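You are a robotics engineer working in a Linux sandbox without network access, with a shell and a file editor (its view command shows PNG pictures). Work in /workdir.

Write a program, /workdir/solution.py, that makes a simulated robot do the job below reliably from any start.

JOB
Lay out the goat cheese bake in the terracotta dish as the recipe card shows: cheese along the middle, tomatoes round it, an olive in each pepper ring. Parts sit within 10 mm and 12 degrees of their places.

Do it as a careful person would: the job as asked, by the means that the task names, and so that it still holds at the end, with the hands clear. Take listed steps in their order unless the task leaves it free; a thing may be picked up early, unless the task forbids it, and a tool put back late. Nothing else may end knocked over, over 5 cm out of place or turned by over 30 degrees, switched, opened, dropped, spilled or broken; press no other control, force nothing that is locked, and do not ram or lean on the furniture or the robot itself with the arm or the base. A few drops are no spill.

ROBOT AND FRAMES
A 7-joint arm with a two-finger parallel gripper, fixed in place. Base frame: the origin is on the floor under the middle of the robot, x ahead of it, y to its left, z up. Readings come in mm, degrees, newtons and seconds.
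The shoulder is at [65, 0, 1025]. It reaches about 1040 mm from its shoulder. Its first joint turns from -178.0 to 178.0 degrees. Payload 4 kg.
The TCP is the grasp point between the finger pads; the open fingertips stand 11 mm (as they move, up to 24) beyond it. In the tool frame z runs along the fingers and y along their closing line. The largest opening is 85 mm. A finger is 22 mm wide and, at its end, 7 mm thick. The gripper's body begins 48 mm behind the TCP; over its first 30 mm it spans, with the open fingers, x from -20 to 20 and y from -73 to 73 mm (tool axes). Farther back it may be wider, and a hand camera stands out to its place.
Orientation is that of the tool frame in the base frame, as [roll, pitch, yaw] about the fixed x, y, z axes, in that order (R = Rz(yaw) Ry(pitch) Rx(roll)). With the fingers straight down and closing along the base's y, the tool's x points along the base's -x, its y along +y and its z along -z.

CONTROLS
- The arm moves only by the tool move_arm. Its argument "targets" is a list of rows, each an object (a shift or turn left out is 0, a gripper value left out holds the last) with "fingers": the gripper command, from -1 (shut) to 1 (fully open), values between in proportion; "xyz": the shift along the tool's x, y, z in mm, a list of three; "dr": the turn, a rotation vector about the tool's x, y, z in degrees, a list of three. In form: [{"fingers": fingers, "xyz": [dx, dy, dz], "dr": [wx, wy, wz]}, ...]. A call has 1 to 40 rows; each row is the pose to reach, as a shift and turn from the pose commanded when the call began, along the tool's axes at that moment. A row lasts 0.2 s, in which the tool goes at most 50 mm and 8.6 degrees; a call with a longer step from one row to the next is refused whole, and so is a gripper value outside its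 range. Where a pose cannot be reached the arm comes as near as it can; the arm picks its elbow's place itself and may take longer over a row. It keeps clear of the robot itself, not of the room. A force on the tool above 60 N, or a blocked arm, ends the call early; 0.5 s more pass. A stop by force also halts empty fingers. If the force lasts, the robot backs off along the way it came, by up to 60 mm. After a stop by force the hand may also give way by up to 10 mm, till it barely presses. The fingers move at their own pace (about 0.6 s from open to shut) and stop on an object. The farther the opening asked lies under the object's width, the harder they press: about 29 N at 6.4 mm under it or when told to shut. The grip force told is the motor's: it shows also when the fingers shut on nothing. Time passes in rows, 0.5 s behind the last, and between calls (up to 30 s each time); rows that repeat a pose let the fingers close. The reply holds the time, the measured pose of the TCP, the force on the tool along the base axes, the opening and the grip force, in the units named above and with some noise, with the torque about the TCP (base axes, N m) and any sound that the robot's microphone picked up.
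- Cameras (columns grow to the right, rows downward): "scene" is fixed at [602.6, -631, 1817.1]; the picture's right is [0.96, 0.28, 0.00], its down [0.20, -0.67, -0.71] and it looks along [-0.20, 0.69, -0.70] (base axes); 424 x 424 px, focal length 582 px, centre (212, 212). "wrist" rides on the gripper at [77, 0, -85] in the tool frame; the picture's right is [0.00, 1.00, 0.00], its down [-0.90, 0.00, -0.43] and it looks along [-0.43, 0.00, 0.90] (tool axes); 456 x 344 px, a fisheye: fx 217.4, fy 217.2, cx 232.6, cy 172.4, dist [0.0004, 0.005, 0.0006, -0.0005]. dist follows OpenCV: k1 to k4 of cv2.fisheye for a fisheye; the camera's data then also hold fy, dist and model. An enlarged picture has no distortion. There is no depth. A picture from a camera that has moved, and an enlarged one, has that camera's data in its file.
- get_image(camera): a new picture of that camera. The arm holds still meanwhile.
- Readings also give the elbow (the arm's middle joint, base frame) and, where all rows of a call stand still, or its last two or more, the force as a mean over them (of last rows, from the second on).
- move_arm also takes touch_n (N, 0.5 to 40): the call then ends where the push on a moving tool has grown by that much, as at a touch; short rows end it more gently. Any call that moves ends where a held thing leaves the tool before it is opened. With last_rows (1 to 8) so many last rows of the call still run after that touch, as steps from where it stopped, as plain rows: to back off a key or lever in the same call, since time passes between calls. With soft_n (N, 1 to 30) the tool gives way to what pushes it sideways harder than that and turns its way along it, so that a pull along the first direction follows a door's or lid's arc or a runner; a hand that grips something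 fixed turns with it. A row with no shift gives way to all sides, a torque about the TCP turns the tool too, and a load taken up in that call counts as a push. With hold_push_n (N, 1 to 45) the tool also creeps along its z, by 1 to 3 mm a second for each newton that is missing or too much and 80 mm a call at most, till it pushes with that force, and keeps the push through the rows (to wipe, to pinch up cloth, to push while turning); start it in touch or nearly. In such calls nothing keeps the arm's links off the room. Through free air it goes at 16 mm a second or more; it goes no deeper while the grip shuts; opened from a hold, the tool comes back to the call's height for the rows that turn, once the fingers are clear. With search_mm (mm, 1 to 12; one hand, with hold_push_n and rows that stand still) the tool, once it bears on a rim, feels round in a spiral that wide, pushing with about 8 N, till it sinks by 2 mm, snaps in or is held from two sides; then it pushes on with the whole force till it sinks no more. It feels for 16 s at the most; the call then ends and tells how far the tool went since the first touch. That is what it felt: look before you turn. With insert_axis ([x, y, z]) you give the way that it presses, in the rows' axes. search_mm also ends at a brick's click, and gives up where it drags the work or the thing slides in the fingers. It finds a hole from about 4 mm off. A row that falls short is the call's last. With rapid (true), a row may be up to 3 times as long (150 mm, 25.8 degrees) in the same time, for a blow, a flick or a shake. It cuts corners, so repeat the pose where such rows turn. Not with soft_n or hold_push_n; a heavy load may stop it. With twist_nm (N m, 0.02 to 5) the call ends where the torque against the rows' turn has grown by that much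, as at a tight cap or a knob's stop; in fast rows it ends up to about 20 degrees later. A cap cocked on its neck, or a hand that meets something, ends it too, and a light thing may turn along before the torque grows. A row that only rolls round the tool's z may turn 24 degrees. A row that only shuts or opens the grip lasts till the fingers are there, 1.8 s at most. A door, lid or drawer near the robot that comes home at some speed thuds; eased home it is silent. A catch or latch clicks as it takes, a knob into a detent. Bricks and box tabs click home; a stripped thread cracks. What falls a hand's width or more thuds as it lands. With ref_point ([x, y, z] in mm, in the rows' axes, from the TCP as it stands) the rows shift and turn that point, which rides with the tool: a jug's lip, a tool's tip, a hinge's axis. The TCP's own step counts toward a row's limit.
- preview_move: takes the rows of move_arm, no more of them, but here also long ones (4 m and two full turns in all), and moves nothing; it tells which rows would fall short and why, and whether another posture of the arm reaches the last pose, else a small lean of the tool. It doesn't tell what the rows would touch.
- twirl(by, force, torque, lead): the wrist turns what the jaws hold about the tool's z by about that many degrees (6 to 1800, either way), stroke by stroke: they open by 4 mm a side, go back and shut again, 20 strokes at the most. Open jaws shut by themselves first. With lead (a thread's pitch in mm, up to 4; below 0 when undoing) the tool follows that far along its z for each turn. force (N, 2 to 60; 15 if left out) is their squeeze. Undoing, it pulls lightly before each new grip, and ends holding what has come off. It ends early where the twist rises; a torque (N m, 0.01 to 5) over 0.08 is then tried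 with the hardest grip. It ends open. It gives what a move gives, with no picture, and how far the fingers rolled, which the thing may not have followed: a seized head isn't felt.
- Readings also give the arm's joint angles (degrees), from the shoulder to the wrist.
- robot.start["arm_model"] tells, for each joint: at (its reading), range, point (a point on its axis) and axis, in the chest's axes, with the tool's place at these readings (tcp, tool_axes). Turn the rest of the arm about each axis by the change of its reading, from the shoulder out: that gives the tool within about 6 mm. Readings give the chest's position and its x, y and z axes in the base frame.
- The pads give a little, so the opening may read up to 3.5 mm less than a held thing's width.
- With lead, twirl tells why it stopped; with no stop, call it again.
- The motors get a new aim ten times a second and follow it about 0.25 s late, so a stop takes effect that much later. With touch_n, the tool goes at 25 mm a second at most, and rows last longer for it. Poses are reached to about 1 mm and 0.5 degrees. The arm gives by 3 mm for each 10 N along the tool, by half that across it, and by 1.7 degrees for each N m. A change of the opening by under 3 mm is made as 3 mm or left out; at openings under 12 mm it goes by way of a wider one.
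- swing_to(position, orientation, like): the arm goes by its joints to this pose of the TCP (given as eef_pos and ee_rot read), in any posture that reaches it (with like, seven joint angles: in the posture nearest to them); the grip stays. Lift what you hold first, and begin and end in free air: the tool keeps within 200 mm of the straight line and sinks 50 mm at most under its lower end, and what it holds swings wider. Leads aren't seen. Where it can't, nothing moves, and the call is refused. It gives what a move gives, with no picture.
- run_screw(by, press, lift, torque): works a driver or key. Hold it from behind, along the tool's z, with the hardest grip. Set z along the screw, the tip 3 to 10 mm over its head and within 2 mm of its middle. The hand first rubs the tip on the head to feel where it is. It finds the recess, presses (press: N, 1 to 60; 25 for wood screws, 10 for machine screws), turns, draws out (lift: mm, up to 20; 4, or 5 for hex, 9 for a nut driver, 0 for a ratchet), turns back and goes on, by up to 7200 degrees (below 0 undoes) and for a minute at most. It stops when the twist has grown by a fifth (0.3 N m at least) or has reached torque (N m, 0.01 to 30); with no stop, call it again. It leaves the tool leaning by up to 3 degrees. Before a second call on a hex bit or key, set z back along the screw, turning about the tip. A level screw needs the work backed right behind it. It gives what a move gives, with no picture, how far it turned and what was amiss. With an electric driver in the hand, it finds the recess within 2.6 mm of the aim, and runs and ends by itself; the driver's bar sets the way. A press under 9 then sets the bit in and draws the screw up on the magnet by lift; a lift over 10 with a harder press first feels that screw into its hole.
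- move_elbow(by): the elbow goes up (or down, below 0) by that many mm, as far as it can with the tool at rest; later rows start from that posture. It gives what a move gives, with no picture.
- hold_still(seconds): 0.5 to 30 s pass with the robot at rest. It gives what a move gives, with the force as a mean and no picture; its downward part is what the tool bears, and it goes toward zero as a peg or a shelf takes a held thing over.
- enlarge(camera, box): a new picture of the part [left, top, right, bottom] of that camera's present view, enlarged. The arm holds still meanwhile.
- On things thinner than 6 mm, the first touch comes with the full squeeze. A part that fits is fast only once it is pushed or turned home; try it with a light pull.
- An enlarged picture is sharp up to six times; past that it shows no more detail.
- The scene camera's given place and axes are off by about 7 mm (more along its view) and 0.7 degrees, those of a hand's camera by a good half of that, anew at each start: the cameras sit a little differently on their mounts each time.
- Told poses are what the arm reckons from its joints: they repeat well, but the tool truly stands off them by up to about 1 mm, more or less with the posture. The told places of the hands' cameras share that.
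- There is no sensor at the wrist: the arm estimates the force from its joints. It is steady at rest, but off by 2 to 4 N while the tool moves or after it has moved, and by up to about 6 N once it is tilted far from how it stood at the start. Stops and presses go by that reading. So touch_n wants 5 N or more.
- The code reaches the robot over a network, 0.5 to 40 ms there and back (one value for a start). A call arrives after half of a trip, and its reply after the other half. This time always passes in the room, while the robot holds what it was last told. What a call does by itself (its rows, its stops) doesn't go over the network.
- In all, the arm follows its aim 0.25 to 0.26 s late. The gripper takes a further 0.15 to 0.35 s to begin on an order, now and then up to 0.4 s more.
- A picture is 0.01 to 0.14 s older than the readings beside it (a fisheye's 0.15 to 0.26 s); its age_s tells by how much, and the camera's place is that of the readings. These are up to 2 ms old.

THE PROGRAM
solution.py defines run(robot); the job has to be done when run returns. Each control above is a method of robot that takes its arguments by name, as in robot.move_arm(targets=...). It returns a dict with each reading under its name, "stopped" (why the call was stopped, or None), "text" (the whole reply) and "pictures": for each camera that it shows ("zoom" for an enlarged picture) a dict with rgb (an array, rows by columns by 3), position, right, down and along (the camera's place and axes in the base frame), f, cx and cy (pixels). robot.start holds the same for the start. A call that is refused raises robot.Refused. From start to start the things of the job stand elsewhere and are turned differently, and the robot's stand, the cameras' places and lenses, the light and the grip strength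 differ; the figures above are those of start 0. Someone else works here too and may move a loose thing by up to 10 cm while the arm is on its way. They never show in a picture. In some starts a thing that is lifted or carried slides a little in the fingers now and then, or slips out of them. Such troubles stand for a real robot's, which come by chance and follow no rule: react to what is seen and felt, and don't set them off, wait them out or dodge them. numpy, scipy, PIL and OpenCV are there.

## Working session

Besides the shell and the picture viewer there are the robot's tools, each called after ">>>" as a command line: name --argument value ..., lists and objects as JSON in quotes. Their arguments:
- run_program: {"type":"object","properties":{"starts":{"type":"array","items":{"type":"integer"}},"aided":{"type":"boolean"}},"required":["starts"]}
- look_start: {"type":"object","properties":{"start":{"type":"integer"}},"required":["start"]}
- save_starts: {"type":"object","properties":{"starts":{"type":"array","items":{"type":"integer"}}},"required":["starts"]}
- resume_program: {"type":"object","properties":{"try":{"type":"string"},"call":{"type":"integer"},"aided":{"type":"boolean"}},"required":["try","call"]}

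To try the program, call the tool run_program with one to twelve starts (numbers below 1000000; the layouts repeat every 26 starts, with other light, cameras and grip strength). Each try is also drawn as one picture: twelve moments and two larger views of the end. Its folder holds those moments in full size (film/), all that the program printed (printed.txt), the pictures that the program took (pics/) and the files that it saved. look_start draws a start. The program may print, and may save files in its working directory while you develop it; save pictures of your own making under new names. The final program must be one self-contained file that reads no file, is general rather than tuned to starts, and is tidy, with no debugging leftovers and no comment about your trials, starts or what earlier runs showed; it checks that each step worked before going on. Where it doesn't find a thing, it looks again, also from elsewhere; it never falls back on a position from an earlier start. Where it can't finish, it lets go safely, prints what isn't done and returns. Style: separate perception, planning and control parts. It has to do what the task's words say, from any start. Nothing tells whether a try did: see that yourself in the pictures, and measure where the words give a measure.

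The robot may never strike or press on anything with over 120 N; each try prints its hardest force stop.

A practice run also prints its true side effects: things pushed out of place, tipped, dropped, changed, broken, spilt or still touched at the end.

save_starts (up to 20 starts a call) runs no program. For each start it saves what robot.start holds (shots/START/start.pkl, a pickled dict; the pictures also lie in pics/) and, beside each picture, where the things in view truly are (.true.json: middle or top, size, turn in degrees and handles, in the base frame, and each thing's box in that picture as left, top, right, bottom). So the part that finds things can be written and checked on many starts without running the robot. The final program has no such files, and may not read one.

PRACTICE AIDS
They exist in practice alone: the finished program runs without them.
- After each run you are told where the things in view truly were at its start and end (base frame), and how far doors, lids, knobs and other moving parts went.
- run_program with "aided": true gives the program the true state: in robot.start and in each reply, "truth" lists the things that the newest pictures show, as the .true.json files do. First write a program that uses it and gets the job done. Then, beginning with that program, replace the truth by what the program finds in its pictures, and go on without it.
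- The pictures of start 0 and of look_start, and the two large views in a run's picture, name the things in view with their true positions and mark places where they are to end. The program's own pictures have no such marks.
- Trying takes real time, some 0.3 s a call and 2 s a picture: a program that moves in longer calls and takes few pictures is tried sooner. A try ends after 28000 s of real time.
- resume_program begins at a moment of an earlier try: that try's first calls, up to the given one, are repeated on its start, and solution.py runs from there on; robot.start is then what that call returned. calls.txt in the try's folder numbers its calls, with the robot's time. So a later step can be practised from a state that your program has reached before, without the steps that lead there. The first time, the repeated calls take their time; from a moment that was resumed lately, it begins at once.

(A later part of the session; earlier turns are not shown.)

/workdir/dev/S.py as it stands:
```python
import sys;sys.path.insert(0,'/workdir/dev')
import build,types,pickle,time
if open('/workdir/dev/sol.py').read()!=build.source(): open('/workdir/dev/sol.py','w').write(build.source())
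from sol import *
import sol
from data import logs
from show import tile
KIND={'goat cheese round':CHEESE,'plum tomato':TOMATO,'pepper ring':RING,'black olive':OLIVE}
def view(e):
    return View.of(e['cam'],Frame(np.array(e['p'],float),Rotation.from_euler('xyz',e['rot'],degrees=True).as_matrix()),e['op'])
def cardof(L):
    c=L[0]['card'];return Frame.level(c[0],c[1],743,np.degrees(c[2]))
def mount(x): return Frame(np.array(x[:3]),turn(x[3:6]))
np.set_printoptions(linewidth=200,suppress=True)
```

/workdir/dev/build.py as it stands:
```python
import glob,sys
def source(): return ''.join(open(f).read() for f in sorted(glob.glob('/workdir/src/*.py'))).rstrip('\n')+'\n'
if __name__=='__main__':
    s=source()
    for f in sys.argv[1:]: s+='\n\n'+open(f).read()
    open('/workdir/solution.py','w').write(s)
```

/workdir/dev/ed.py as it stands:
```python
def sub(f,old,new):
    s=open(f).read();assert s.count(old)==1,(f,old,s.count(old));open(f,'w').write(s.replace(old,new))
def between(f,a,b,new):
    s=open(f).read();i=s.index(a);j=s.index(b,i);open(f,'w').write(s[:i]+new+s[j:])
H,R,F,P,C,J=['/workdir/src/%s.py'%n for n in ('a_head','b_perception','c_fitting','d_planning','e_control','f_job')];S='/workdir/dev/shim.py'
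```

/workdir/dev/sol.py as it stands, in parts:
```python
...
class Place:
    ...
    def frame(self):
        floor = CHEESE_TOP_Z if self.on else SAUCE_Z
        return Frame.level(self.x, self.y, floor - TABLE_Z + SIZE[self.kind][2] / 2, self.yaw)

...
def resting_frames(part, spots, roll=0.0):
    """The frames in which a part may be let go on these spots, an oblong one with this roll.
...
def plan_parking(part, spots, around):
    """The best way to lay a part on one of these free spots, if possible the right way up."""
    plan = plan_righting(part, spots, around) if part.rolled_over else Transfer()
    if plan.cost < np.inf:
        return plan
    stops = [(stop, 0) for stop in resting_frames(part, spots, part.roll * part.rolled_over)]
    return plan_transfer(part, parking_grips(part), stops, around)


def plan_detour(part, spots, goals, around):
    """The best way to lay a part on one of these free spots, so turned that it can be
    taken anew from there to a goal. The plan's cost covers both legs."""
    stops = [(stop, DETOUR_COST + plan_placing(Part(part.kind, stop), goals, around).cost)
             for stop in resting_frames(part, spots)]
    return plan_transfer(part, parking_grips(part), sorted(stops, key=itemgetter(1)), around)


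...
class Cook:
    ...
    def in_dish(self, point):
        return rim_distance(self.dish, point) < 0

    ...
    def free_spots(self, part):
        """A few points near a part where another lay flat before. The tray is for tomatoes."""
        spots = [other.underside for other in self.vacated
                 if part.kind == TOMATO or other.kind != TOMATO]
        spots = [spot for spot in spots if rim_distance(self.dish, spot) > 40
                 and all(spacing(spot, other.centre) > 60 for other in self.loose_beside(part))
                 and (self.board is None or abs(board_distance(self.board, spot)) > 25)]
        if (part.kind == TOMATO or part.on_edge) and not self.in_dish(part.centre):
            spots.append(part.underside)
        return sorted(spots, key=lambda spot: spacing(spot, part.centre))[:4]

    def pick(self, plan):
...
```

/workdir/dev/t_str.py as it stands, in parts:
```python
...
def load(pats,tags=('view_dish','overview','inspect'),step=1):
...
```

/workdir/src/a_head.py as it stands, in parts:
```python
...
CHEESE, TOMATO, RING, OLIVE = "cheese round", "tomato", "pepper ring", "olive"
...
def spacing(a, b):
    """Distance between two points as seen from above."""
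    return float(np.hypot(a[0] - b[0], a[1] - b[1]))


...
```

```bash
cd /workdir; export OMP_NUM_THREADS=1 OPENBLAS_NUM_THREADS=1; python3 dev/build.py dev/shim.py; (python3 dev/t_plan.py > /tmp/plan_new.txt 2>&1 &) ; timeout 560 python3 dev/t_right.py > /tmp/right.txt 2>&1; cat /tmp/right.txt; diff <(sed 's/ [0-9]*s$//' /tmp/plan_old.txt) <(sed 's/ [0-9]*s$//' /tmp/plan_new.txt); cat dev/shim.py
```

```text
0 | o  120>  31 c18 t31/56  0s | o -155> -67 c26 t31/56  0s | t  158>  70 c28 t48/40  0s | t  158>  82 c29 t24/51  0s | t   64>   0 c 8 t 8/56  0s
1 | o  120>  31 c17 t47/40  0s | o -110> -21 c15 t31/56  0s | t   64>   0 c 8 t 8/56  0s | t   64>   0 c 8 t 8/56  0s | t   64>   0 c 7 t 8/56  0s
2 | o  120>  72 c23 t 8/39  0s | o  158> 109 c33 t 8/40  0s | t   64>   0 c 9 t23/39  0s | t -110> -21 c14 t31/56  0s | t -110> -21 c14 t31/56  0s
3 | o  158>  70 c27 t32/56  0s | o  120>  31 c18 t31/56  0s | t  120>  43 c22 t23/51  0s | t  120>  72 c23 t 7/39  0s | t   64>  15 c10 t 8/40  0s
4 | o  120>  31 c18 t31/56  0s | o  120>  31 c18 t47/40  0s | t  120>  31 c17 t48/40  0s | t -155> -67 c26 t32/56  0s | t  120>  72 c24 t 7/39  0s
5 | o -155> -67 c26 t32/56  0s | o -110> -21 c14 t31/56  0s | t   64>   0 c 8 t23/39  0s | t   64>  15 c 9 t 8/40  0s | t -110> -21 c14 t39/48  0s
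6 | o -110> -33 c16 t24/52  0s | o -155> -67 c25 t32/56  0s | t -155>-155 c 4 t12/12  0s | t   64>   0 c 7 t23/39  0s | t  120>  55 c21 t 7/55  0s
7 | o   64>   0 c 7 t24/39  0s | o  120>  31 c17 t31/56  0s | t -155>-106 c34 t 0/48  0s | t   64>   0 c 7 t24/39  0s | t -155> -67 c26 t32/56  0s
8 | o -110> -21 c14 t31/56  0s | o  120>  72 c23 t 7/39  0s | t -155>-106 c35 t 8/56  0s | t  158> 109 c33 t 8/40  0s | t  158> 109 c33 t 8/40  0s
9 | o -110> -61 c23 t 8/40  0s | o -155>-106 c33 t16/32  0s | t  120>  31 c17 t31/56  0s | t  158>  82 c29 t24/51  0s | t -155> -67 c26 t32/56  0s
10 | o  120>  43 c19 t31/44  0s | o   64>   0 c 7 t23/39  0s | t -110> -45 c20 t 8/56  0s | t   64>  15 c 9 t 8/40  0s | t -110> -33 c16 t23/52  0s
11 | o   64>   0 c 7 t 8/56  0s | o   64>   0 c 7 t 8/56  0s | t -110> -21 c14 t31/56  0s | t  120>  72 c24 t 8/39  0s | t -110> -21 c14 t31/56  0s
12 | o -110> -34 c17 t23/51  0s | o  120>  71 c26 t 0/48  0s | t  120>  31 c19 t31/56  0s | t   64>   0 c 7 t23/39  0s | t  120>  55 c21 t 7/55  0s
13 | o   64>   0 c 7 t23/39  0s | o  158>  70 c27 t32/56  0s | t   64>   0 c 9 t23/39  0s | t   64>  15 c 9 t 8/40  0s | t  158> 109 c33 t 8/40  0s
14 | o   64>   0 c 7 t 8/56  0s | o   64>   0 c 7 t 8/56  0s | t -110> -45 c18 t 8/56  0s | t -155> -79 c27 t24/51  0s | t   64>  15 c10 t 8/40  0s
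15 | o -110> -61 c21 t 8/40  0s | o -110> -61 c21 t 8/40  0s | t   64>   0 c 8 t23/39  0s | t  158>  94 c30 t16/47  0s | t  120>  72 c24 t 7/39  0s
16 | o  120>  31 c17 t31/56  0s | o  158> 158 c 2 t 8/ 8  0s | t  120>  31 c20 t48/40  0s | t -110> -33 c16 t24/52  0s | t  158> 109 c33 t 8/40  0s
17 | o  158>  70 c26 t31/56  0s | o -155> -67 c26 t48/40  0s | t -110> -45 c19 t 8/56  0s | t   64>  15 c 9 t 8/40  0s | t -155> -67 c25 t32/56  0s
18 | o   64>   0 c 7 t23/39  0s | o -155>-155 c 4 t 8/ 8  0s | t  158>  70 c30 t32/56  0s | t -155> -67 c25 t32/56  0s | t -110> -21 c14 t31/56  0s
19 | o -110> -21 c14 t32/56  0s | o -155> -67 c25 t32/56  0s | t -110> -21 c16 t32/56  0s | t   64>   0 c 7 t 8/56  0s | t   64>   0 c 7 t 8/56  0s
20 | o -110> -21 c15 t31/56  0s | o -110> -21 c15 t31/56  0s | t   64>   0 c 9 t23/39  0s | t  158>  94 c30 t24/39  0s | t   64>  15 c10 t 8/40  0s
21 | o   64>   0 c 7 t 8/56  0s | o -110> -21 c15 t31/56  0s | t   64>   0 c 7 t24/39  0s | t  158>  82 c29 t32/44  1s | t  158>  94 c31 t 8/55  0s
22 | o -155> -67 c26 t32/56  0s | o  120>  55 c22 t 7/55  0s | t   64>   0 c 8 t23/39  0s | t  158> 109 c34 t 0/48  0s | t  158> 109 c34 t 0/48  0s
23 | o -110> -21 c14 t31/56  0s | o -110> -21 c14 t31/56  0s | t   64>   0 c 8 t23/39  0s | t  120>  43 c19 t23/51  0s | t -155> -67 c26 t32/56  0s
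24 | o   64>   0 c 7 t 8/56  0s | o -110> -61 c21 t 0/48  0s | t -155>-155 c 3 t12/12  0s | t   64>   0 c 7 t23/39  0s | t  158>  94 c31 t 8/55  0s
25 | o   64>   0 c 7 t23/39  0s | o  120>  31 c18 t31/56  0s | t   64>   0 c 8 t23/39  0s | t   64>   0 c 7 t 8/56  0s | t   64>   0 c 7 t 8/56  0s
25,26d24
< 24 c0 c4 c0 t20 t19 t2 t19 t20 t2 p1 p0 p0 o4 o3 o3
< 25 c0 c0 c2 t19 t19 t2 t19 t19 t2 p0 p0 p0 o3 o6 o3
# ---- development logging (not part of the final program) ----
import pickle as _pickle, time as _time, traceback as _tb
_LOG=[];_TXT=open('trace.txt','w');_STATE={}
_KIND={'goat cheese round':CHEESE,'plum tomato':TOMATO,'pepper ring':RING,'black olive':OLIVE}
def _say(*a): print('%6.1f'%_STATE.get('clock',0),*a,file=_TXT,flush=True)
def _vs(part):
    T=[t for t in _STATE.get('truth') or [] if _KIND.get(t['name'])==part.kind]
    s='%s %s yaw %.0f tilt %.0f sc %.2f'%(part.kind[:6],part.centre.round(1),part.frame.yaw,part.roll if part.rolled_over else part.frame.tilt,part.score)
    if T:
        t=min(T,key=lambda t:np.linalg.norm(part.centre-t['centre']))
        s+=' | err %s dyaw %.0f truetilt %.0f'%((part.centre-t['centre']).round(1),0 if part.kind in ROUND else wrap(part.frame.yaw-t['yaw'],360 if part.kind==TOMATO else 180),t['tilt'])
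    return s
def _held(r):
    if r['gripper_force']<1 or not r.get('truth'): return ''
    tool=Frame(np.array(r['eef_pos'],float),Rotation.from_euler('xyz',r['ee_rot'],degrees=True).as_matrix())
    t=min(r['truth'],key=lambda t:np.linalg.norm(tool.inner(t['centre'])-[0,0,15]))
    return 'HELD %s yaw %.0f tilt %.0f'%(tool.inner(t['centre']).round(1),wrap(t['yaw']-tool.yaw),t['tilt'])
class _Robot:
    def __init__(s,r): s._r=r;s.start=r.start;s.Refused=r.Refused;s.n=0
    def __getattr__(s,name):
        f=getattr(s._r,name)
        def call(**kw):
            s.n+=1;r=f(**kw);_STATE['clock']=r.get('clock',_STATE.get('clock',0))
            if r.get('truth'): _STATE['truth']=r['truth']
            if name in('get_image','enlarge'):
                who=[fr.name for fr in _tb.extract_stack() if fr.name in vars(Cook)]
                _LOG.append(dict(n=s.n,tag=who[-1],who=who,cam=list(r['pictures'].values())[-1] if name=='get_image' else r['pictures']['zoom'],truth=r.get('truth'),p=_STATE['cook'].arm.reading['eef_pos'],rot=_STATE['cook'].arm.reading['ee_rot'],op=_STATE['cook'].arm.reading['opening'],box=kw.get('box'),mount=_STATE['cook'].camera.mount.origin.tolist()+turn_vector(_STATE['cook'].camera.mount.axes).tolist()))
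                _say('  #%d pic'%s.n,len(_LOG)-1,who[-1])
            else:
                snd=[l for l in r['text'].split('\n') if 'sound' in l.lower() or 'thud' in l.lower()]
                _say('  #%d'%s.n,name,len(kw.get('targets',[])),'T' if 'touch_n' in kw else '',r['eef_pos'],'F',r['contact_force'],'op %.1f/%.1f'%(r['opening'],_STATE['cook'].arm.aimed_opening),'g',r['gripper_force'],'j7',','.join('%d'%r['joint angles'][k] for k in (0,1,2,6)),(r['stopped'] or '')[:60],*snd,_held(r))
            return r
        return call
def _wrap(name,show):
    f=globals()[name]
    def g(*a,**k):
        r=f(*a,**k);_say(name,show(r,*a));return r
    globals()[name]=g
def _idx(views): return [next((i for i in range(len(_LOG)-1,-1,-1) if _LOG[i]['cam'] is v.picture),None) for v in views]
_FITS=[]
def _fit(name):
    def show(r,views,guess,*_):
        _FITS.append((name,_idx(views),guess.kind,guess.frame.origin,guess.frame.axes,r.frame.origin,r.frame.axes,r.score));return _vs(r)
    _wrap(name,show)
_fit('measure_roll');_fit('measure_part');_fit('recheck_part')
def _dish(d):
    T=[t for t in _STATE.get('truth') or [] if 'dish' in t['name']]
    return '%s %.1f'%(d.origin[:2].round(1),d.yaw)+(' | err %s %.1f'%((d.origin-T[0]['centre'])[:2].round(1),wrap(d.yaw-T[0]['yaw'],180)) if T else '')
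_wrap('measure_dish',lambda r,*a:_dish(r[0])+' sup %.2f'%r[1])
_wrap('measure_mount',lambda r,*a:'%s %s '%(r[0].origin.round(1),turn_vector(r[0].axes).round(2))+_dish(r[1])+' sup %.2f'%r[2])
_wrap('find_parts',lambda r,v,k,*a:k+' '+' '.join('(%d,%d)%.2f'%(*p.centre[:2],p.score) for p in r))
_PLANS=[]
def _fr(f): return None if f is None else (f.origin,f.axes)
def _plan(r,part,goals,ar):
    if part.rolled_over and r.cost<np.inf: _say('roll %.0f -> %.0f'%(part.roll,r.result.roll),'bend %.0f %.0f'%(wrist_bend(r.pick),wrist_bend(r.put)))
    pp=lambda p:(p.kind,_fr(p.frame),p.score)
    _PLANS.append(dict(t=_STATE['clock'],part=pp(part),goals=[(_fr(g),c) for g,c in goals],card=_fr(ar.card),dish=_fr(ar.dish),board=_fr(ar.board),placed=[pp(p) for p in ar.placed],loose=[pp(p) for p in ar.loose],shunned=[_fr(p) for p in ar.shunned]))
    if r.cost==np.inf: return 'NONE'
    return 'w %.1f open %.1f cost %.1f/%.1f pick tilt %.0f tw %.0f put tilt %.0f tw %.0f room %.1f %.1f nb %d%s'%(r.grip.width,r.opening,r.grip.cost,r.cost,r.pick.tilt,twist(r.pick),r.put.tilt,twist(r.put),ar.room(r.pick.outer(hand_points(r.opening))),ar.room(r.put.outer(hand_points(r.grip.width+RELEASE_GAP))),len(ar.loose),' NUDGE'*int(r.is_nudge))
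_pt=plan_transfer;_pd=plan_detour
def plan_transfer(*a,**k):
    r=_pt(*a,**k)
    if not _STATE.get('detour'): _say('plan_transfer',_plan(r,a[0],*a[2:]))
    return r
def plan_detour(part,spots,goals,ar):
    _STATE['detour']=1;r=_pd(part,spots,goals,ar);_STATE['detour']=0;_say('plan_detour',len(spots),_plan(r,part,goals,ar));return r
_init=Cook.__init__
def _i(s,r): _STATE['cook']=s;_init(s,r)
Cook.__init__=_i
_fill=Cook.fill;_SNAP={}
def _snap(c):
    pp=lambda p:(p.kind,_fr(p.frame),p.score)
    return dict(card=_fr(c.card),dish=_fr(c.dish),board=_fr(c.board),wood=c.wood,loose={k:[pp(p) for p in v] for k,v in c.loose.items()},placed={c.places.index(k):pp(p) for k,p in c.placed.items()},vacated=[pp(p) for p in c.vacated],mount=_fr(c.camera.mount),tries=list(c.tries.values()))
def _restore(c,d):
    fr=lambda f:f and Frame(*f);pp=lambda p:Part(p[0],fr(p[1]),p[2])
    c.card,c.dish,c.board,c.wood=fr(d['card']),fr(d['dish']),fr(d['board']),d['wood'];c.camera.mount=fr(d['mount'])
    c.loose={k:[pp(p) for p in v] for k,v in d['loose'].items()};c.placed={c.places[k]:pp(p) for k,p in d['placed'].items()};c.vacated=[pp(p) for p in d['vacated']]
def _resume(folder,call):
    def prepare(c): _restore(c,_pickle.load(open('/workdir/runs/%s/snap.pkl'%folder,'rb'))[call])
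    Cook.prepare=prepare;_STATE['resume']=1
def _f(s,place):
    _say('==== FILL',place,'after call',s.robot.n);_SNAP[s.robot.n]=_snap(s)
    try: _fill(s,place)
    except Trouble as t: _say('TROUBLE',t);raise
    _say('RESULT',place,np.round(place.error(s.placed[place].frame),1) if place in s.placed else None)
Cook.fill=_f
_run=run
def run(robot):
    np.set_printoptions(suppress=True);t0=_time.process_time()
    rb=_Robot(robot)
    if _STATE.get('resume'): rb.start=robot.get_image(camera='wrist')|robot.hold_still(seconds=.5)|{'pictures':robot.get_image(camera='wrist')['pictures']}
    try: _run(rb)
    finally:
        if _STATE.get('truth'):
            T=_STATE['truth']+robot.get_image(camera='scene')['truth'];T=list({(t['name'],*t['centre']):t for t in T}.values());d=[t for t in T if 'dish' in t['name']][-1];c=_STATE['cook']
            D=Frame.level(*d['centre'][:2],TABLE_Z,c.dish.yaw+wrap(d['yaw']-c.dish.yaw,180));out=[];worst=[0,0]
            for pl in recipe():
                g=D@pl.frame;t=min((t for t in T if _KIND.get(t['name'])==pl.kind),key=lambda t:spacing(t['centre'],g.origin));e=np.linalg.norm(g.origin-t['centre']);a=t['tilt'] if pl.kind in ROUND else abs(wrap(t['yaw']-g.yaw,180))
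                worst=[max(worst[0],e),max(worst[1],a)];out.append('%s%.0f/%.0f%s'%(pl.kind[0],e,a,'r%d'%t['tilt'] if t['tilt']>6 else ''))
            _say('END worst %.1f %.1f :'%tuple(worst),*out)
        _say('cpu',_time.process_time()-t0);c=_STATE['cook']
        _pickle.dump(_SNAP,open('snap.pkl','wb'));_pickle.dump(_LOG,open('log.pkl','wb'));_pickle.dump(dict(fits=_FITS,plans=_PLANS,card=c.card and (c.card.origin,c.card.axes),wood=c.wood),open('fits.pkl','wb'))
```

```bash
cd /workdir/dev; export OMP_NUM_THREADS=1 OPENBLAS_NUM_THREADS=1; diff <(sed 's/ [0-9]*s$//' /tmp/plan_old.txt) <(sed 's/ [0-9]*s$//' /tmp/plan_new.txt) && echo same
python3 - <<'E'
from ed import *
sub(J,'''        """A few points near a part where another lay flat before. The tray is for tomatoes."""''','''        """Points where a part lay flat before, the nearest first. The tray is for tomatoes."""''')
sub(J,'''        if (part.kind == TOMATO or part.on_edge) and not self.in_dish(part.centre):
            spots.append(part.underside)
        return sorted(spots, key=lambda spot: spacing(spot, part.centre))[:4]
''','''        if not self.in_dish(part.centre) and (part.kind == TOMATO or part.frame.tilt > 30):
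            spots.append(part.underside)
        return sorted(spots, key=lambda spot: spacing(spot, part.centre))
''')
sub(P,'''    stops = [(stop, 0) for stop in resting_frames(part, spots, part.roll * part.rolled_over)]
''','''    stops = [(stop, 0) for stop in resting_frames(part, spots[:4], part.roll * part.rolled_over)]
''')
sub(P,'''             for stop in resting_frames(part, spots)]
''','''             for stop in resting_frames(part, spots[:4])]
''')
E
cd ..; grep -n "def tilt" -A2 src/a_head.py; python3 dev/build.py dev/shim.py; timeout 500 python3 dev/t_right.py
```

```text
same
70:def tilt_to(direction):
71-    """The shortest turn that takes the vertical to this direction, as a rotation vector."""
72-    axis = np.cross(UP, direction)
--
100:    def tilt(self):
101-        return np.degrees(np.arccos(min(1.0, abs(self.axes[2, 2]))))
102-
0 | o  120>  31 c18 t31/56  0s | o -155> -67 c26 t31/56  0s | t  158>  70 c28 t48/40  0s | t  158>  82 c29 t24/51  0s | t   64>   0 c 8 t 8/56  0s
1 | o  120>  31 c17 t47/40  0s | o -110> -21 c15 t31/56  0s | t   64>   0 c 8 t 8/56  0s | t   64>   0 c 8 t 8/56  0s | t   64>   0 c 7 t 8/56  0s
2 | o  120>  72 c23 t 8/39  0s | o  158> 109 c33 t 8/40  0s | t   64>   0 c 9 t23/39  0s | t -110> -21 c14 t31/56  0s | t -110> -21 c14 t31/56  0s
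3 | o  158>  70 c27 t32/56  0s | o  120>  31 c18 t31/56  0s | t  120>  43 c22 t23/51  0s | t  120>  72 c23 t 7/39  0s | t   64>  15 c10 t 8/40  0s
4 | o  120>  31 c18 t31/56  0s | o  120>  31 c18 t47/40  0s | t  120>  31 c17 t48/40  0s | t -155> -67 c26 t32/56  0s | t  120>  72 c24 t 7/39  0s
5 | o -155> -67 c26 t32/56  0s | o -110> -21 c14 t31/56  0s | t   64>   0 c 8 t23/39  0s | t   64>  15 c 9 t 8/40  0s | t -110> -21 c14 t39/48  0s
6 | o -110> -33 c16 t24/52  0s | o -155> -67 c25 t32/56  0s | t -155>-155 c 4 t12/12  0s | t   64>   0 c 7 t23/39  0s | t  120>  55 c21 t 7/55  0s
7 | o   64>   0 c 7 t24/39  0s | o  120>  31 c17 t31/56  0s | t -155>-106 c34 t 0/48  0s | t   64>   0 c 7 t24/39  0s | t -155> -67 c26 t32/56  0s
8 | o -110> -21 c14 t31/56  0s | o  120>  72 c23 t 7/39  0s | t -155>-106 c35 t 8/56  0s | t  158> 109 c33 t 8/40  0s | t  158> 109 c33 t 8/40  0s
9 | o -110> -61 c23 t 8/40  0s | o -155>-106 c33 t16/32  0s | t  120>  31 c17 t31/56  0s | t  158>  82 c29 t24/51  0s | t -155> -67 c26 t32/56  0s
10 | o  120>  43 c19 t31/44  0s | o   64>   0 c 7 t23/39  0s | t -110> -45 c20 t 8/56  0s | t   64>  15 c 9 t 8/40  0s | t -110> -33 c16 t23/52  0s
11 | o   64>   0 c 7 t 8/56  0s | o   64>   0 c 7 t 8/56  0s | t -110> -21 c14 t31/56  0s | t  120>  72 c24 t 8/39  0s | t -110> -21 c14 t31/56  0s
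12 | o -110> -34 c17 t23/51  0s | o  120>  71 c25 t 0/48  0s | t  120>  31 c19 t31/56  0s | t   64>   0 c 7 t23/39  0s | t  120>  55 c21 t 7/55  0s
13 | o   64>   0 c 7 t23/39  0s | o  158>  70 c27 t32/56  0s | t   64>   0 c 9 t23/39  0s | t   64>  15 c 9 t 8/40  0s | t  158> 109 c33 t 8/40  0s
14 | o   64>   0 c 7 t 8/56  0s | o   64>   0 c 7 t 8/56  0s | t -110> -45 c18 t 8/56  0s | t -155> -79 c27 t24/51  0s | t   64>  15 c10 t 8/40  0s
15 | o -110> -61 c21 t 8/40  0s | o -110> -61 c21 t 8/40  0s | t   64>   0 c 8 t23/39  0s | t  158>  94 c30 t16/47  0s | t  120>  72 c24 t 7/39  0s
16 | o  120>  31 c17 t31/56  0s | o  158> 158 c 2 t 8/ 8  0s | t  120>  31 c20 t48/40  0s | t -110> -33 c16 t24/52  0s | t  158> 109 c33 t 8/40  0s
17 | o  158>  70 c26 t31/56  0s | o -155> -67 c26 t48/40  0s | t -110> -45 c19 t 8/56  0s | t   64>  15 c 9 t 8/40  0s | t -155> -67 c25 t32/56  0s
18 | o   64>   0 c 7 t23/39  0s | o -155>-155 c 4 t 8/ 8  0s | t  158>  70 c30 t32/56  0s | t -155> -67 c25 t32/56  0s | t -110> -21 c14 t31/56  0s
19 | o -110> -21 c14 t32/56  0s | o -155> -67 c25 t32/56  0s | t -110> -21 c16 t32/56  0s | t   64>   0 c 7 t 8/56  0s | t   64>   0 c 7 t 8/56  0s
20 | o -110> -21 c15 t31/56  0s | o -110> -21 c15 t31/56  0s | t   64>   0 c 9 t23/39  0s | t  158>  94 c30 t24/39  0s | t   64>  15 c10 t 8/40  0s
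21 | o   64>   0 c 7 t 8/56  0s | o -110> -21 c15 t31/56  0s | t   64>   0 c 7 t24/39  0s | t  158>  82 c29 t32/44  0s | t  158>  94 c31 t 8/55  0s
22 | o -155> -67 c26 t32/56  0s | o  120>  55 c21 t 7/55  0s | t   64>   0 c 8 t23/39  0s | t  158> 109 c34 t 0/48  0s | t  158> 109 c34 t 0/48  0s
23 | o -110> -21 c14 t31/56  0s | o -110> -21 c14 t31/56  0s | t   64>   0 c 8 t23/39  0s | t  120>  43 c19 t23/51  0s | t -155> -67 c26 t32/56  0s
24 | o   64>   0 c 7 t 8/56  0s | o -110> -61 c21 t 0/48  0s | t -155>-155 c 3 t12/12  0s | t   64>   0 c 7 t23/39  0s | t  158>  94 c31 t 8/55  0s
25 | o   64>   0 c 7 t23/39  0s | o  120>  31 c18 t31/56  0s | t   64>   0 c 8 t23/39  0s | t   64>   0 c 7 t15/48  0s | t   64>   0 c 7 t 8/56  0s
```

```bash
cd /workdir/dev; python3 - <<'E'
from ed import *
sub(J,'''        if not self.in_dish(part.centre) and (part.kind == TOMATO or part.frame.tilt > 30):
            spots.append(part.underside)
''','''        may_stay = part.kind == TOMATO or part.on_edge or part.rolled_over
        if may_stay and not self.in_dish(part.centre):
            spots.append(part.underside)
''')
E
cd ..; python3 dev/build.py dev/shim.py
```

```text
(no output)
```

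>>> run_program --starts '[26,2,7,15]' --aided true

```text
start 26: the program ran to its end; ended at 837 s after 545 calls; force stops 0; side effects: none; picture: runs/061_start26/film.png
truly, at the start (base frame, mm): terracotta dish middle [320.0, 467.0, 762.0], turned -2.0 degrees; plum tomato middle [-31.0, 642.0, 760.0], turned 48.0 degrees; plum tomato middle [33.0, 578.0, 760.0], turned 54.0 degrees; plum tomato middle [30.0, 702.0, 760.0], turned 51.0 degrees; plum tomato middle [93.0, 638.0, 760.0], turned 38.0 degrees; plum tomato middle [90.0, 762.0, 760.0], turned 40.0 degrees; plum tomato middle [153.0, 698.0, 760.0], turned 54.0 degrees; goat cheese round middle [662.0, 278.0, 750.0], turned 77.0 degrees; pepper ring middle [656.0, 55.0, 745.0], turned 20.0 degrees; black olive middle [571.0, 33.0, 748.0], turned -62.0 degrees; goat cheese round middle [233.0, 198.0, 750.0], turned 47.0 degrees; pepper ring middle [300.0, 151.0, 745.0], turned -64.0 degrees; black olive middle [403.0, 34.0, 748.0], turned 169.0 degrees; goat cheese round middle [450.0, 93.0, 762.0], turned -122.0 degrees; pepper ring middle [400.0, 161.0, 757.0], turned -20.0 degrees; black olive middle [539.0, 345.0, 749.0], turned -11.0 degrees
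truly, at the end (base frame, mm): terracotta dish middle [320.0, 467.0, 762.0], turned -2.0 degrees; plum tomato middle [317.0, 403.0, 768.0], turned -2.0 degrees; plum tomato middle [243.0, 420.0, 768.0], turned -20.0 degrees; plum tomato middle [391.0, 412.0, 768.0], turned 13.0 degrees; plum tomato middle [395.0, 515.0, 768.0], turned -20.0 degrees; plum tomato middle [249.0, 521.0, 768.0], turned 13.0 degrees; plum tomato middle [323.0, 530.0, 768.0], turned -3.0 degrees; goat cheese round middle [261.0, 473.0, 761.0], turned 119.0 degrees; pepper ring middle [319.0, 469.0, 776.0], turned 76.0 degrees; black olive middle [318.0, 468.0, 780.0], turned 178.0 degrees; goat cheese round middle [319.0, 467.0, 761.0], turned 44.0 degrees; pepper ring middle [260.0, 472.0, 776.0], turned -22.0 degrees; black olive middle [261.0, 473.0, 780.0], turned -179.0 degrees; goat cheese round middle [379.0, 463.0, 761.0], turned -95.0 degrees; pepper ring middle [379.0, 466.0, 776.0], turned 8.0 degrees; black olive middle [380.0, 466.0, 780.0], turned -4.0 degrees
Trying again: the olive slipped out.
The bake is laid out.

start 2: the program ran to its end; ended at 1262 s after 800 calls; force stops 0; side effects: none; picture: runs/061_start2/film.png
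truly, at the start (base frame, mm): terracotta dish middle [352.0, 500.0, 762.0], turned 136.0 degrees; plum tomato middle [-30.0, 700.0, 760.0], turned 32.0 degrees; plum tomato middle [14.0, 622.0, 760.0], turned 39.0 degrees; plum tomato middle [45.0, 742.0, 760.0], turned 36.0 degrees; plum tomato middle [88.0, 663.0, 760.0], turned 22.0 degrees; plum tomato middle [119.0, 783.0, 760.0], turned 24.0 degrees; plum tomato middle [163.0, 704.0, 760.0], turned 38.0 degrees; goat cheese round middle [550.0, 302.0, 762.0], turned -5.0 degrees; pepper ring middle [299.0, 322.0, 745.0], turned 28.0 degrees; black olive middle [308.0, 204.0, 748.0], turned -129.0 degrees; goat cheese round middle [578.0, 182.0, 762.0], turned 32.0 degrees; pepper ring middle [701.0, 110.0, 745.0], turned 99.0 degrees; black olive middle [432.0, 320.0, 748.0], turned 47.0 degrees; goat cheese round middle [482.0, 226.0, 762.0], turned -148.0 degrees; pepper ring middle [767.0, 301.0, 745.0], turned 133.0 degrees; black olive middle [418.0, 104.0, 748.0], turned -94.0 degrees
truly, at the end (base frame, mm): terracotta dish middle [352.0, 500.0, 762.0], turned 136.0 degrees; plum tomato middle [396.0, 547.0, 768.0], turned -45.0 degrees; plum tomato middle [334.0, 591.0, 768.0], turned -28.0 degrees; plum tomato middle [310.0, 458.0, 768.0], turned -45.0 degrees; plum tomato middle [440.0, 485.0, 768.0], turned -61.0 degrees; plum tomato middle [370.0, 414.0, 768.0], turned -28.0 degrees; plum tomato middle [263.0, 515.0, 768.0], turned -62.0 degrees; goat cheese round middle [306.0, 540.0, 761.0], turned 27.0 degrees; pepper ring middle [395.0, 459.0, 776.0], turned 14.0 degrees; black olive middle [352.0, 499.0, 780.0], turned 134.0 degrees; goat cheese round middle [351.0, 502.0, 761.0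], turned 108.0 degrees; pepper ring middle [309.0, 544.0, 776.0], turned -170.0 degrees; black olive middle [308.0, 544.0, 780.0], turned 141.0 degrees; goat cheese round middle [394.0, 460.0, 761.0], turned -87.0 degrees; pepper ring middle [351.0, 500.0, 776.0], turned 165.0 degrees; black olive middle [392.0, 458.0, 780.0], turned -46.0 degrees
Trying again: the cheese round slipped out.
Trying again: the tomato slipped out.
Trying again: the tomato has moved.
Trying again: the fingers did not get hold of the olive.
The bake is laid out.

start 7: the program ran to its end; ended at 743 s after 520 calls; force stops 0; side effects: none; picture: runs/061_start7/film.png
truly, at the start (base frame, mm): terracotta dish middle [337.0, 441.0, 762.0], turned -123.0 degrees; plum tomato middle [9.0, 649.0, 760.0], turned 40.0 degrees; plum tomato middle [64.0, 577.0, 760.0], turned 47.0 degrees; plum tomato middle [77.0, 700.0, 760.0], turned 44.0 degrees; plum tomato middle [132.0, 628.0, 760.0], turned 30.0 degrees; plum tomato middle [145.0, 751.0, 760.0], turned 32.0 degrees; plum tomato middle [199.0, 680.0, 760.0], turned 46.0 degrees; goat cheese round middle [430.0, 79.0, 750.0], turned 87.0 degrees; pepper ring middle [467.0, 240.0, 757.0], turned 146.0 degrees; black olive middle [552.0, 25.0, 748.0], turned -32.0 degrees; goat cheese round middle [652.0, 321.0, 756.0], turned 129.0 degrees; pepper ring middle [577.0, 113.0, 757.0], turned 62.0 degrees; black olive middle [670.0, 153.0, 749.0], turned 8.0 degrees; goat cheese round middle [585.0, 409.0, 750.0], turned 14.0 degrees; pepper ring middle [663.0, 236.0, 757.0], turned -154.0 degrees; black olive middle [483.0, 344.0, 748.0], turned -73.0 degrees
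truly, at the end (base frame, mm): terracotta dish middle [337.0, 440.0, 762.0], turned -123.0 degrees; plum tomato middle [339.0, 351.0, 768.0], turned 39.0 degrees; plum tomato middle [255.0, 405.0, 768.0], turned 73.0 degrees; plum tomato middle [390.0, 405.0, 768.0], turned 57.0 degrees; plum tomato middle [283.0, 473.0, 768.0], turned 56.0 degrees; plum tomato middle [332.0, 531.0, 768.0], turned 41.0 degrees; plum tomato middle [420.0, 475.0, 768.0], turned 73.0 degrees; goat cheese round middle [370.0, 489.0, 761.0], turned 131.0 degrees; pepper ring middle [369.0, 491.0, 776.0], turned -171.0 degrees; black olive middle [338.0, 439.0, 780.0], turned 55.0 degrees; goat cheese round middle [337.0, 441.0, 761.0], turned 140.0 degrees; pepper ring middle [337.0, 442.0, 776.0], turned 104.0 degrees; black olive middle [306.0, 388.0, 780.0], turned -124.0 degrees; goat cheese round middle [308.0, 388.0, 761.0], turned 25.0 degrees; pepper ring middle [304.0, 390.0, 776.0], turned -171.0 degrees; black olive middle [370.0, 489.0, 780.0], turned 55.0 degrees
The bake is laid out.

start 15: the program ran to its end; ended at 1124 s after 721 calls; force stops 0; side effects: bake tomato broken; bake tomato broken; bake olive broken; picture: runs/061_start15/film.png
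truly, at the start (base frame, mm): terracotta dish middle [410.0, 368.0, 762.0], turned -40.0 degrees; plum tomato middle [94.0, 617.0, 760.0], turned 38.0 degrees; plum tomato middle [146.0, 544.0, 760.0], turned 45.0 degrees; plum tomato middle [164.0, 666.0, 760.0], turned 42.0 degrees; plum tomato middle [216.0, 593.0, 760.0], turned 29.0 degrees; plum tomato middle [233.0, 715.0, 760.0], turned 30.0 degrees; plum tomato middle [285.0, 642.0, 760.0], turned 44.0 degrees; goat cheese round middle [359.0, 145.0, 750.0], turned -34.0 degrees; pepper ring middle [655.0, 194.0, 757.0], turned 106.0 degrees; black olive middle [620.0, 150.0, 760.0], turned -101.0 degrees; goat cheese round middle [533.0, 94.0, 762.0], turned -153.0 degrees; pepper ring middle [263.0, 211.0, 745.0], turned 123.0 degrees; black olive middle [430.0, 91.0, 748.0], turned 116.0 degrees; goat cheese round middle [740.0, 184.0, 750.0], turned 14.0 degrees; pepper ring middle [666.0, -60.0, 757.0], turned -160.0 degrees; black olive middle [795.0, 2.0, 749.0], turned 47.0 degrees
truly, at the end (base frame, mm): terracotta dish middle [410.0, 368.0, 762.0], turned -40.0 degrees; plum tomato middle [436.0, 283.0, 768.0], turned -23.0 degrees; plum tomato middle [387.0, 455.0, 768.0], turned -24.0 degrees; plum tomato middle [500.0, 361.0, 768.0], turned -56.0 degrees; plum tomato middle [319.0, 375.0, 768.0], turned -56.0 degrees; plum tomato middle [452.0, 417.0, 768.0], turned -40.0 degrees; plum tomato middle [371.0, 320.0, 768.0], turned -40.0 degrees; goat cheese round middle [410.0, 369.0, 761.0], turned 31.0 degrees; pepper ring middle [365.0, 407.0, 776.0], turned 141.0 degrees; black olive middle [365.0, 407.0, 780.0], turned -45.0 degrees; goat cheese round middle [458.0, 331.0, 761.0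], turned -162.0 degrees; pepper ring middle [411.0, 369.0, 776.0], turned 127.0 degrees; black olive middle [412.0, 369.0, 780.0], turned 135.0 degrees; goat cheese round middle [365.0, 408.0, 761.0], turned 50.0 degrees; pepper ring middle [457.0, 331.0, 776.0], turned -111.0 degrees; black olive middle [457.0, 335.0, 778.0], turned -28.0 degrees
Trying again: the olive slipped out.
Trying again: the olive slipped out.
Trying again: the olive slipped out.
Trying again: the olive slipped out.
Trying again: the olive slipped out.
Trying again: the olive at (60, 0) in the dish is not there.
Trying again: the fingers did not get hold of the olive.
Trying again: the fingers did not get hold of the olive.
Trying again: the fingers did not get hold of the olive.
Trying again: the olive at (60, 0) in the dish is not there.
Trying again: no olive lies where one was seen.
The bake is laid out.
```

```bash
cd /workdir; grep 'END worst' runs/061_*/trace.txt; for s in 26 2 7 15; do echo == $s; grep -E 'measure_roll olive|measure_roll black|roll .* ->|TROUBLE' runs/061_start$s/trace.txt | cut -c1-150; done
```

```text
runs/061_start15/trace.txt:1124.2 END worst 6.0 12.0 : c2/0 c1/0 c3/0 t1/0 t2/0 t4/0 t2/0 t3/0 t1/0 p1/0 p1/0 p2/0 o1/5 o2/5 o6/12r123
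runs/061_start2/trace.txt:1261.7 END worst 3.5 5.0 : c3/0 c2/0 c2/0 t3/1 t1/0 t4/1 t0/2 t2/1 t2/1 p2/0 p1/0 p1/0 o2/5r41 o1/2r54 o3/2
runs/061_start26/trace.txt: 837.4 END worst 4.0 3.0 : c4/0 c1/0 c2/0 t1/2 t1/2 t2/1 t2/2 t2/2 t3/0 p3/0 p2/0 p1/0 o4/3 o2/0 o1/2
runs/061_start7/trace.txt: 743.0 END worst 4.1 2.0 : c4/0 c1/0 c1/0 t1/1 t3/0 t3/1 t1/2 t1/1 t3/0 p1/0 p2/0 p1/0 o2/1 o1/2 o1/2
== 26
 560.2 measure_roll olive [402.1  34.3 748.6] yaw 168 tilt 0 sc 0.86 | err [-0.9  0.3  0.6] dyaw -1 truetilt 0
 601.5 measure_roll olive [570.4  32.9 748.7] yaw -61 tilt -141 sc 0.79 | err [-0.6 -0.1  0.7] dyaw 1 truetilt 125
 601.5 roll -141 -> -77 bend 93 7
 643.3 measure_roll olive [659.7 278.  748.8] yaw -102 tilt -61 sc 0.83 | err [-1.3 -0.  -0.2] dyaw 0 truetilt 61
 643.3 roll -61 -> -13 bend 79 13
 688.7 measure_roll olive [651.4  58.5 748.6] yaw -126 tilt 0 sc 0.85 | err [-0.6 -0.5  0.6] dyaw -1 truetilt 0
 729.8 measure_roll olive [537.3 343.6 748.7] yaw -5 tilt 59 sc 0.73 | err [-1.7 -1.4 -0.3] dyaw 6 truetilt 19
 729.8 roll 59 -> 59 bend 83 54
 748.8 TROUBLE the olive slipped out
 760.4 measure_roll olive [537.  344.4 748.6] yaw 1 tilt -172 sc 0.74 | err [-1.  -0.6 -0.4] dyaw 6 truetilt 6
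 760.4 roll -172 -> -172 bend 52 29
 800.8 measure_roll olive [448.8  92.8 760.6] yaw -48 tilt 0 sc 0.85 | err [-1.2 -0.2  0.6] dyaw -0 truetilt 0
== 2
  72.9 TROUBLE the cheese round slipped out
 322.0 TROUBLE the tomato slipped out
 391.6 TROUBLE the tomato has moved
 685.7 measure_roll olive [431.7 319.2 748.8] yaw 47 tilt 78 sc 0.64 | err [-0.3 -0.8  0.8] dyaw -0 truetilt 104
 685.7 roll 78 -> 2 bend 60 96
 732.0 measure_roll olive [478.4 226.6 760.6] yaw -64 tilt -166 sc 0.83 | err [-1.6 -0.4  0.6] dyaw -1 truetilt 167
 732.0 roll -166 -> -102 bend 91 20
 770.4 measure_roll olive [763.6 302.8 748.8] yaw -56 tilt -100 sc 0.82 | err [-1.4 -0.2  0.8] dyaw -1 truetilt 105
 770.4 roll -100 -> -100 bend 66 59
 811.2 measure_roll olive [699.2 112.3 748.8] yaw 1 tilt -98 sc 0.83 | err [-1.8  0.3  0.8] dyaw 1 truetilt 105
 811.2 roll -98 -> -34 bend 82 20
 853.4 measure_roll olive [764.2 301.5 748.6] yaw -47 tilt 0 sc 0.88 | err [-1.8  0.5 -0.4] dyaw -0 truetilt 41
 899.1 measure_roll olive [306.8 203.5 748.7] yaw -128 tilt 41 sc 0.66 | err [-1.2 -0.5  0.7] dyaw 1 truetilt 0
 899.1 roll 41 -> -0 bend 15 66
 939.2 measure_roll olive [306.9 205.4 748.6] yaw -57 tilt 0 sc 0.64 | err [-2.1  1.4 -0.4] dyaw -14 truetilt 41
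 996.0 TROUBLE the fingers did not get hold of the olive
1132.7 measure_roll olive [306.4 205.5 748.7] yaw 42 tilt -54 sc 0.72 | err [-1.6  0.5  0.7] dyaw 1 truetilt 0
1132.7 roll -54 -> 0 bend 25 25
1178.4 measure_roll olive [764.  303.  748.6] yaw -45 tilt 0 sc 0.81 | err [-1.   0.  -0.4] dyaw -1 truetilt 53
1224.7 measure_roll olive [416.9 103.9 748.6] yaw -93 tilt 0 sc 0.87 | err [-1.1 -0.1  0.6] dyaw 1 truetilt 0
== 7
 478.1 measure_roll olive [669.2 153.9 748.7] yaw 8 tilt -49 sc 0.83 | err [-0.8  0.9 -0.3] dyaw -0 truetilt 53
 478.1 roll -49 -> -49 bend 58 38
 514.5 measure_roll olive [464.7 239.2 760.8] yaw 88 tilt -60 sc 0.88 | err [-1.3 -0.8 -0.2] dyaw -1 truetilt 53
 514.5 roll -60 -> -12 bend 14 88
 549.9 measure_roll olive [464.5 240.9 760.8] yaw 137 tilt 101 sc 0.79 | err [-0.5 -0.1  0.8] dyaw -1 truetilt 99
 549.9 roll 101 -> 25 bend 101 15
 590.8 measure_roll olive [464.  236.6 760.6] yaw 171 tilt 0 sc 0.85 | err [-1.  -0.4  0.6] dyaw 0 truetilt 0
 628.9 measure_roll olive [552.   24.4 748.6] yaw -31 tilt 0 sc 0.86 | err [ 0.  -0.6  0.6] dyaw 1 truetilt 0
 666.4 measure_roll olive [483.6 342.7 748.6] yaw -63 tilt 0 sc 0.67 | err [ 0.6 -1.3  0.6] dyaw 10 truetilt 0
 708.5 measure_roll olive [661.1 234.3 760.6] yaw -8 tilt 0 sc 0.89 | err [-0.9 -0.7  0.6] dyaw 1 truetilt 0
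== 15
 528.2 measure_roll olive [619.8 150.1 760.6] yaw -100 tilt 0 sc 0.85 | err [-0.2  0.1  0.6] dyaw 1 truetilt 0
 569.2 measure_roll olive [429.3  90.3 748.6] yaw 119 tilt 0 sc 0.77 | err [-0.7 -0.7  0.6] dyaw 3 truetilt 0
 610.8 measure_roll olive [794.1   2.8 748.8] yaw -134 tilt 61 sc 0.66 | err [-0.9  0.8 -0.2] dyaw -1 truetilt 75
 610.8 roll 61 -> 13 bend 54 72
 628.7 TROUBLE the olive slipped out
 642.8 measure_roll olive [799.    4.8 748.8] yaw 69 tilt 71 sc 0.69 | err [1.  0.8 0.8] dyaw 3 truetilt 71
 642.8 roll 71 -> 71 bend 73 38
 663.3 TROUBLE the olive slipped out
 701.4 measure_roll olive [824.5 -62.1 748.7] yaw 28 tilt 128 sc 0.73 | err [ 0.5 -0.1  1.7] dyaw -12 truetilt 147
 701.4 roll 128 -> 128 bend 57 50
 719.4 TROUBLE the olive slipped out
 732.9 measure_roll olive [824.8 -62.  748.8] yaw 30 tilt 114 sc 0.69 | err [-0.2 -0.   1.8] dyaw -11 truetilt 147
 732.9 roll 114 -> 114 bend 58 50
 749.7 TROUBLE the olive slipped out
 786.4 measure_roll olive [824.5 -61.4 748.7] yaw 28 tilt 122 sc 0.73 | err [-0.5  0.6  1.7] dyaw -12 truetilt 147
 786.4 roll 122 -> 122 bend 57 50
 805.5 TROUBLE the olive slipped out
 821.1 TROUBLE the olive at (60, 0) in the dish is not there
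 855.7 measure_roll olive [824.8 -61.9 748.7] yaw 28 tilt 127 sc 0.72 | err [-0.2 -0.9  1.7] dyaw -12 truetilt 147
 855.7 roll 127 -> 127 bend 57 50
 870.7 TROUBLE the fingers did not get hold of the olive
 913.3 measure_roll olive [827.3 -58.6 748.8] yaw 38 tilt -73 sc 0.44 | err [0.3 1.4 1.8] dyaw 3 truetilt 148
 913.3 roll -73 -> -9 bend 42 72
 956.6 measure_roll olive [431.6  86.3 748.8] yaw -94 tilt 71 sc 0.66 | err [-0.4 -0.7  1.8] dyaw -5 truetilt 123
 956.6 roll 71 -> 23 bend 11 74
 971.1 TROUBLE the fingers did not get hold of the olive
 982.1 measure_roll olive [440.1  80.4 748.7] yaw 92 tilt 142 sc 0.69 | err [2.1 0.4 1.7] dyaw 1 truetilt 88
 982.1 roll 142 -> 94 bend 39 40
 995.3 TROUBLE the fingers did not get hold of the olive
1037.3 TROUBLE the olive at (60, 0) in the dish is not there
1045.3 TROUBLE no olive lies where one was seen
1081.2 measure_roll olive [437.4  80.9 748.7] yaw 92 tilt -53 sc 0.62 | err [-0.6  0.9  1.7] dyaw 1 truetilt 88
```

```bash
cd /workdir; grep -E 'hold_still.*HELD' runs/061_start15/trace.txt | sed -E 's/\[[^]]*\] F \[[^]]*\]//' | cut -c1-140
```

```text
  67.0   #35 hold_still 0   op 47.7/45.0 g 9.8 j7 18,71,15,5  HELD [ 1.   0.5 16.4] yaw -1 tilt 0
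 101.1   #60 hold_still 0   op 47.1/45.0 g 9.9 j7 34,33,11,24  HELD [-0.3  0.1 16.3] yaw -64 tilt 0
 164.7   #98 hold_still 0   op 47.7/45.0 g 9.1 j7 27,44,25,27  HELD [ 1.  -0.6 16.1] yaw -168 tilt 0
 202.7   #124 hold_still 0   op 35.1/31.9 g 14.3 j7 89,53,8,-39  HELD [ 0.8  0.4 18.3] yaw -1 tilt 1
 242.1   #149 hold_still 0   op 34.4/31.9 g 9.9 j7 90,66,10,-44  HELD [-0.3  1.4 17.5] yaw -2 tilt 1
 286.5   #177 hold_still 0   op 35.1/31.9 g 16.8 j7 78,71,-2,-50  HELD [ 0.9  0.6 14.7] yaw 0 tilt 2
 325.4   #202 hold_still 0   op 34.4/31.9 g 6.7 j7 72,56,-5,-50  HELD [ 0.9 -0.3 18.1] yaw 1 tilt 1
 365.4   #227 hold_still 0   op 32.5/31.9 g 2.0 j7 84,49,-4,-55  HELD [ 0.5 -1.  18. ] yaw 2 tilt 2
 403.5   #253 hold_still 0   op 35.1/31.9 g 15.7 j7 68,66,-7,-28  HELD [ 0.7  0.2 15.8] yaw -1 tilt 1
 439.3   #278 hold_still 0   op 38.8/36.4 g 13.5 j7 19,57,2,-1  HELD [ 0.3  0.  18.8] yaw 91 tilt 1
 472.5   #303 hold_still 0   op 38.4/36.4 g 6.6 j7 44,32,-1,-4  HELD [ 0.7  0.  18.9] yaw 76 tilt 0
 504.1   #328 hold_still 0   op 38.4/36.4 g 9.9 j7 0,55,11,13  HELD [ 0.2  0.1 19.7] yaw -161 tilt 0
 539.7   #353 hold_still 0   op 16.3/13.4 g 15.5 j7 12,52,-4,61  HELD [ 1.2 -0.  20.7] yaw 179 tilt 1
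 581.4   #383 hold_still 0   op 16.3/13.4 g 15.2 j7 31,37,24,-44  HELD [ 0.5 -0.4 21.3] yaw 176 tilt 5
 623.9   #414 hold_still 0   op 19.9/18.8 g 21.5 j7 10,66,15,-48  HELD [-0.3  0.9 22.9] yaw 98 tilt 55
 656.5   #436 hold_still 0   op 19.2/17.6 g 4.7 j7 5,74,13,-52  HELD [-5.2 -0.1 22.9] yaw 116 tilt 68
 712.6   #466 hold_still 0   op 13.7/13.4 g 1.9 j7 -10,69,-6,39  HELD [-0.1  1.1 27.1] yaw 12 tilt 148
 742.7   #487 hold_still 0   op 14.1/13.4 g 2.2 j7 -10,70,-6,41  HELD [-0.4  1.1 26.4] yaw 11 tilt 151
 798.5   #517 hold_still 0   op 14.1/13.4 g 1.3 j7 -10,69,-6,39  HELD [ 0.2  0.7 26.9] yaw 13 tilt 151
 929.1   #596 hold_still 0   op 19.9/18.8 g 3.2 j7 13,68,17,-71  HELD [ 0.2  0.5 24.1] yaw 89 tilt 149
1096.6   #699 hold_still 0   op 14.4/13.4 g 6.7 j7 5,37,-9,67  HELD [-5.7 -0.4 23.6] yaw 1 tilt 102
```

```bash
cd /workdir; ls start0/pics shots/0/pics; python3 - <<'E'
import json
T=json.load(open('shots/0/pics/000_scene.true.json'))
print(type(T), list(T.keys()) if isinstance(T,dict) else '')
L=T if isinstance(T,list) else [v for v in T.values() if isinstance(v,list)][0]
seen=set()
for t in L:
    if t['name'] not in seen or 'olive' in t['name']: print(t); seen.add(t['name'])
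if isinstance(T,dict):
    for k,v in T.items():
        if v is not L: print(k,str(v)[:600])
E
```

```text
shots/0/pics:
000_scene.json
000_scene.png
000_scene.true.json
000_wrist.json
000_wrist.png
000_wrist.true.json

start0/pics:
000_scene.json
000_scene.png
000_wrist.json
000_wrist.png
<class 'dict'> ['time_s', 'things']
{'name': 'terracotta dish', 'centre': [320.0, 467.0, 762.0], 'size': [341.0, 218.0, 43.0], 'yaw': -2.0, 'tilt': 0, 'foot_top_z': [740.0, 783.0], 'box': [168, 163, 294, 232]}
{'name': 'plum tomato', 'centre': [-31.0, 642.0, 760.0], 'size': [63.0, 39.0, 33.0], 'yaw': 48.0, 'tilt': 0, 'foot_top_z': [744.0, 777.0], 'box': [123, 130, 143, 144]}
{'name': 'goat cheese round', 'centre': [662.0, 278.0, 750.0], 'size': [48.0, 48.0, 20.0], 'yaw': 77.0, 'tilt': 0, 'foot_top_z': [740.0, 760.0], 'box': [338, 274, 360, 294]}
{'name': 'pepper ring', 'centre': [656.0, 55.0, 745.0], 'size': [41.0, 41.0, 10.0], 'yaw': 20.0, 'tilt': 0, 'foot_top_z': [740.0, 750.0], 'box': [322, 356, 342, 376]}
{'name': 'black olive', 'centre': [571.0, 33.0, 748.0], 'size': [23.0, 18.0, 17.0], 'yaw': -62.0, 'tilt': 125, 'foot_top_z': [734.0, 763.0], 'box': [285, 358, 294, 369]}
{'name': 'black olive', 'centre': [403.0, 34.0, 748.0], 'size': [23.0, 18.0, 17.0], 'yaw': 169.0, 'tilt': 0, 'foot_top_z': [740.0, 757.0], 'box': [207, 338, 218, 347]}
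{'name': 'black olive', 'centre': [539.0, 345.0, 749.0], 'size': [23.0, 18.0, 17.0], 'yaw': -11.0, 'tilt': 19, 'foot_top_z': [738.0, 760.0], 'box': [298, 249, 307, 256]}
time_s 0.0
```

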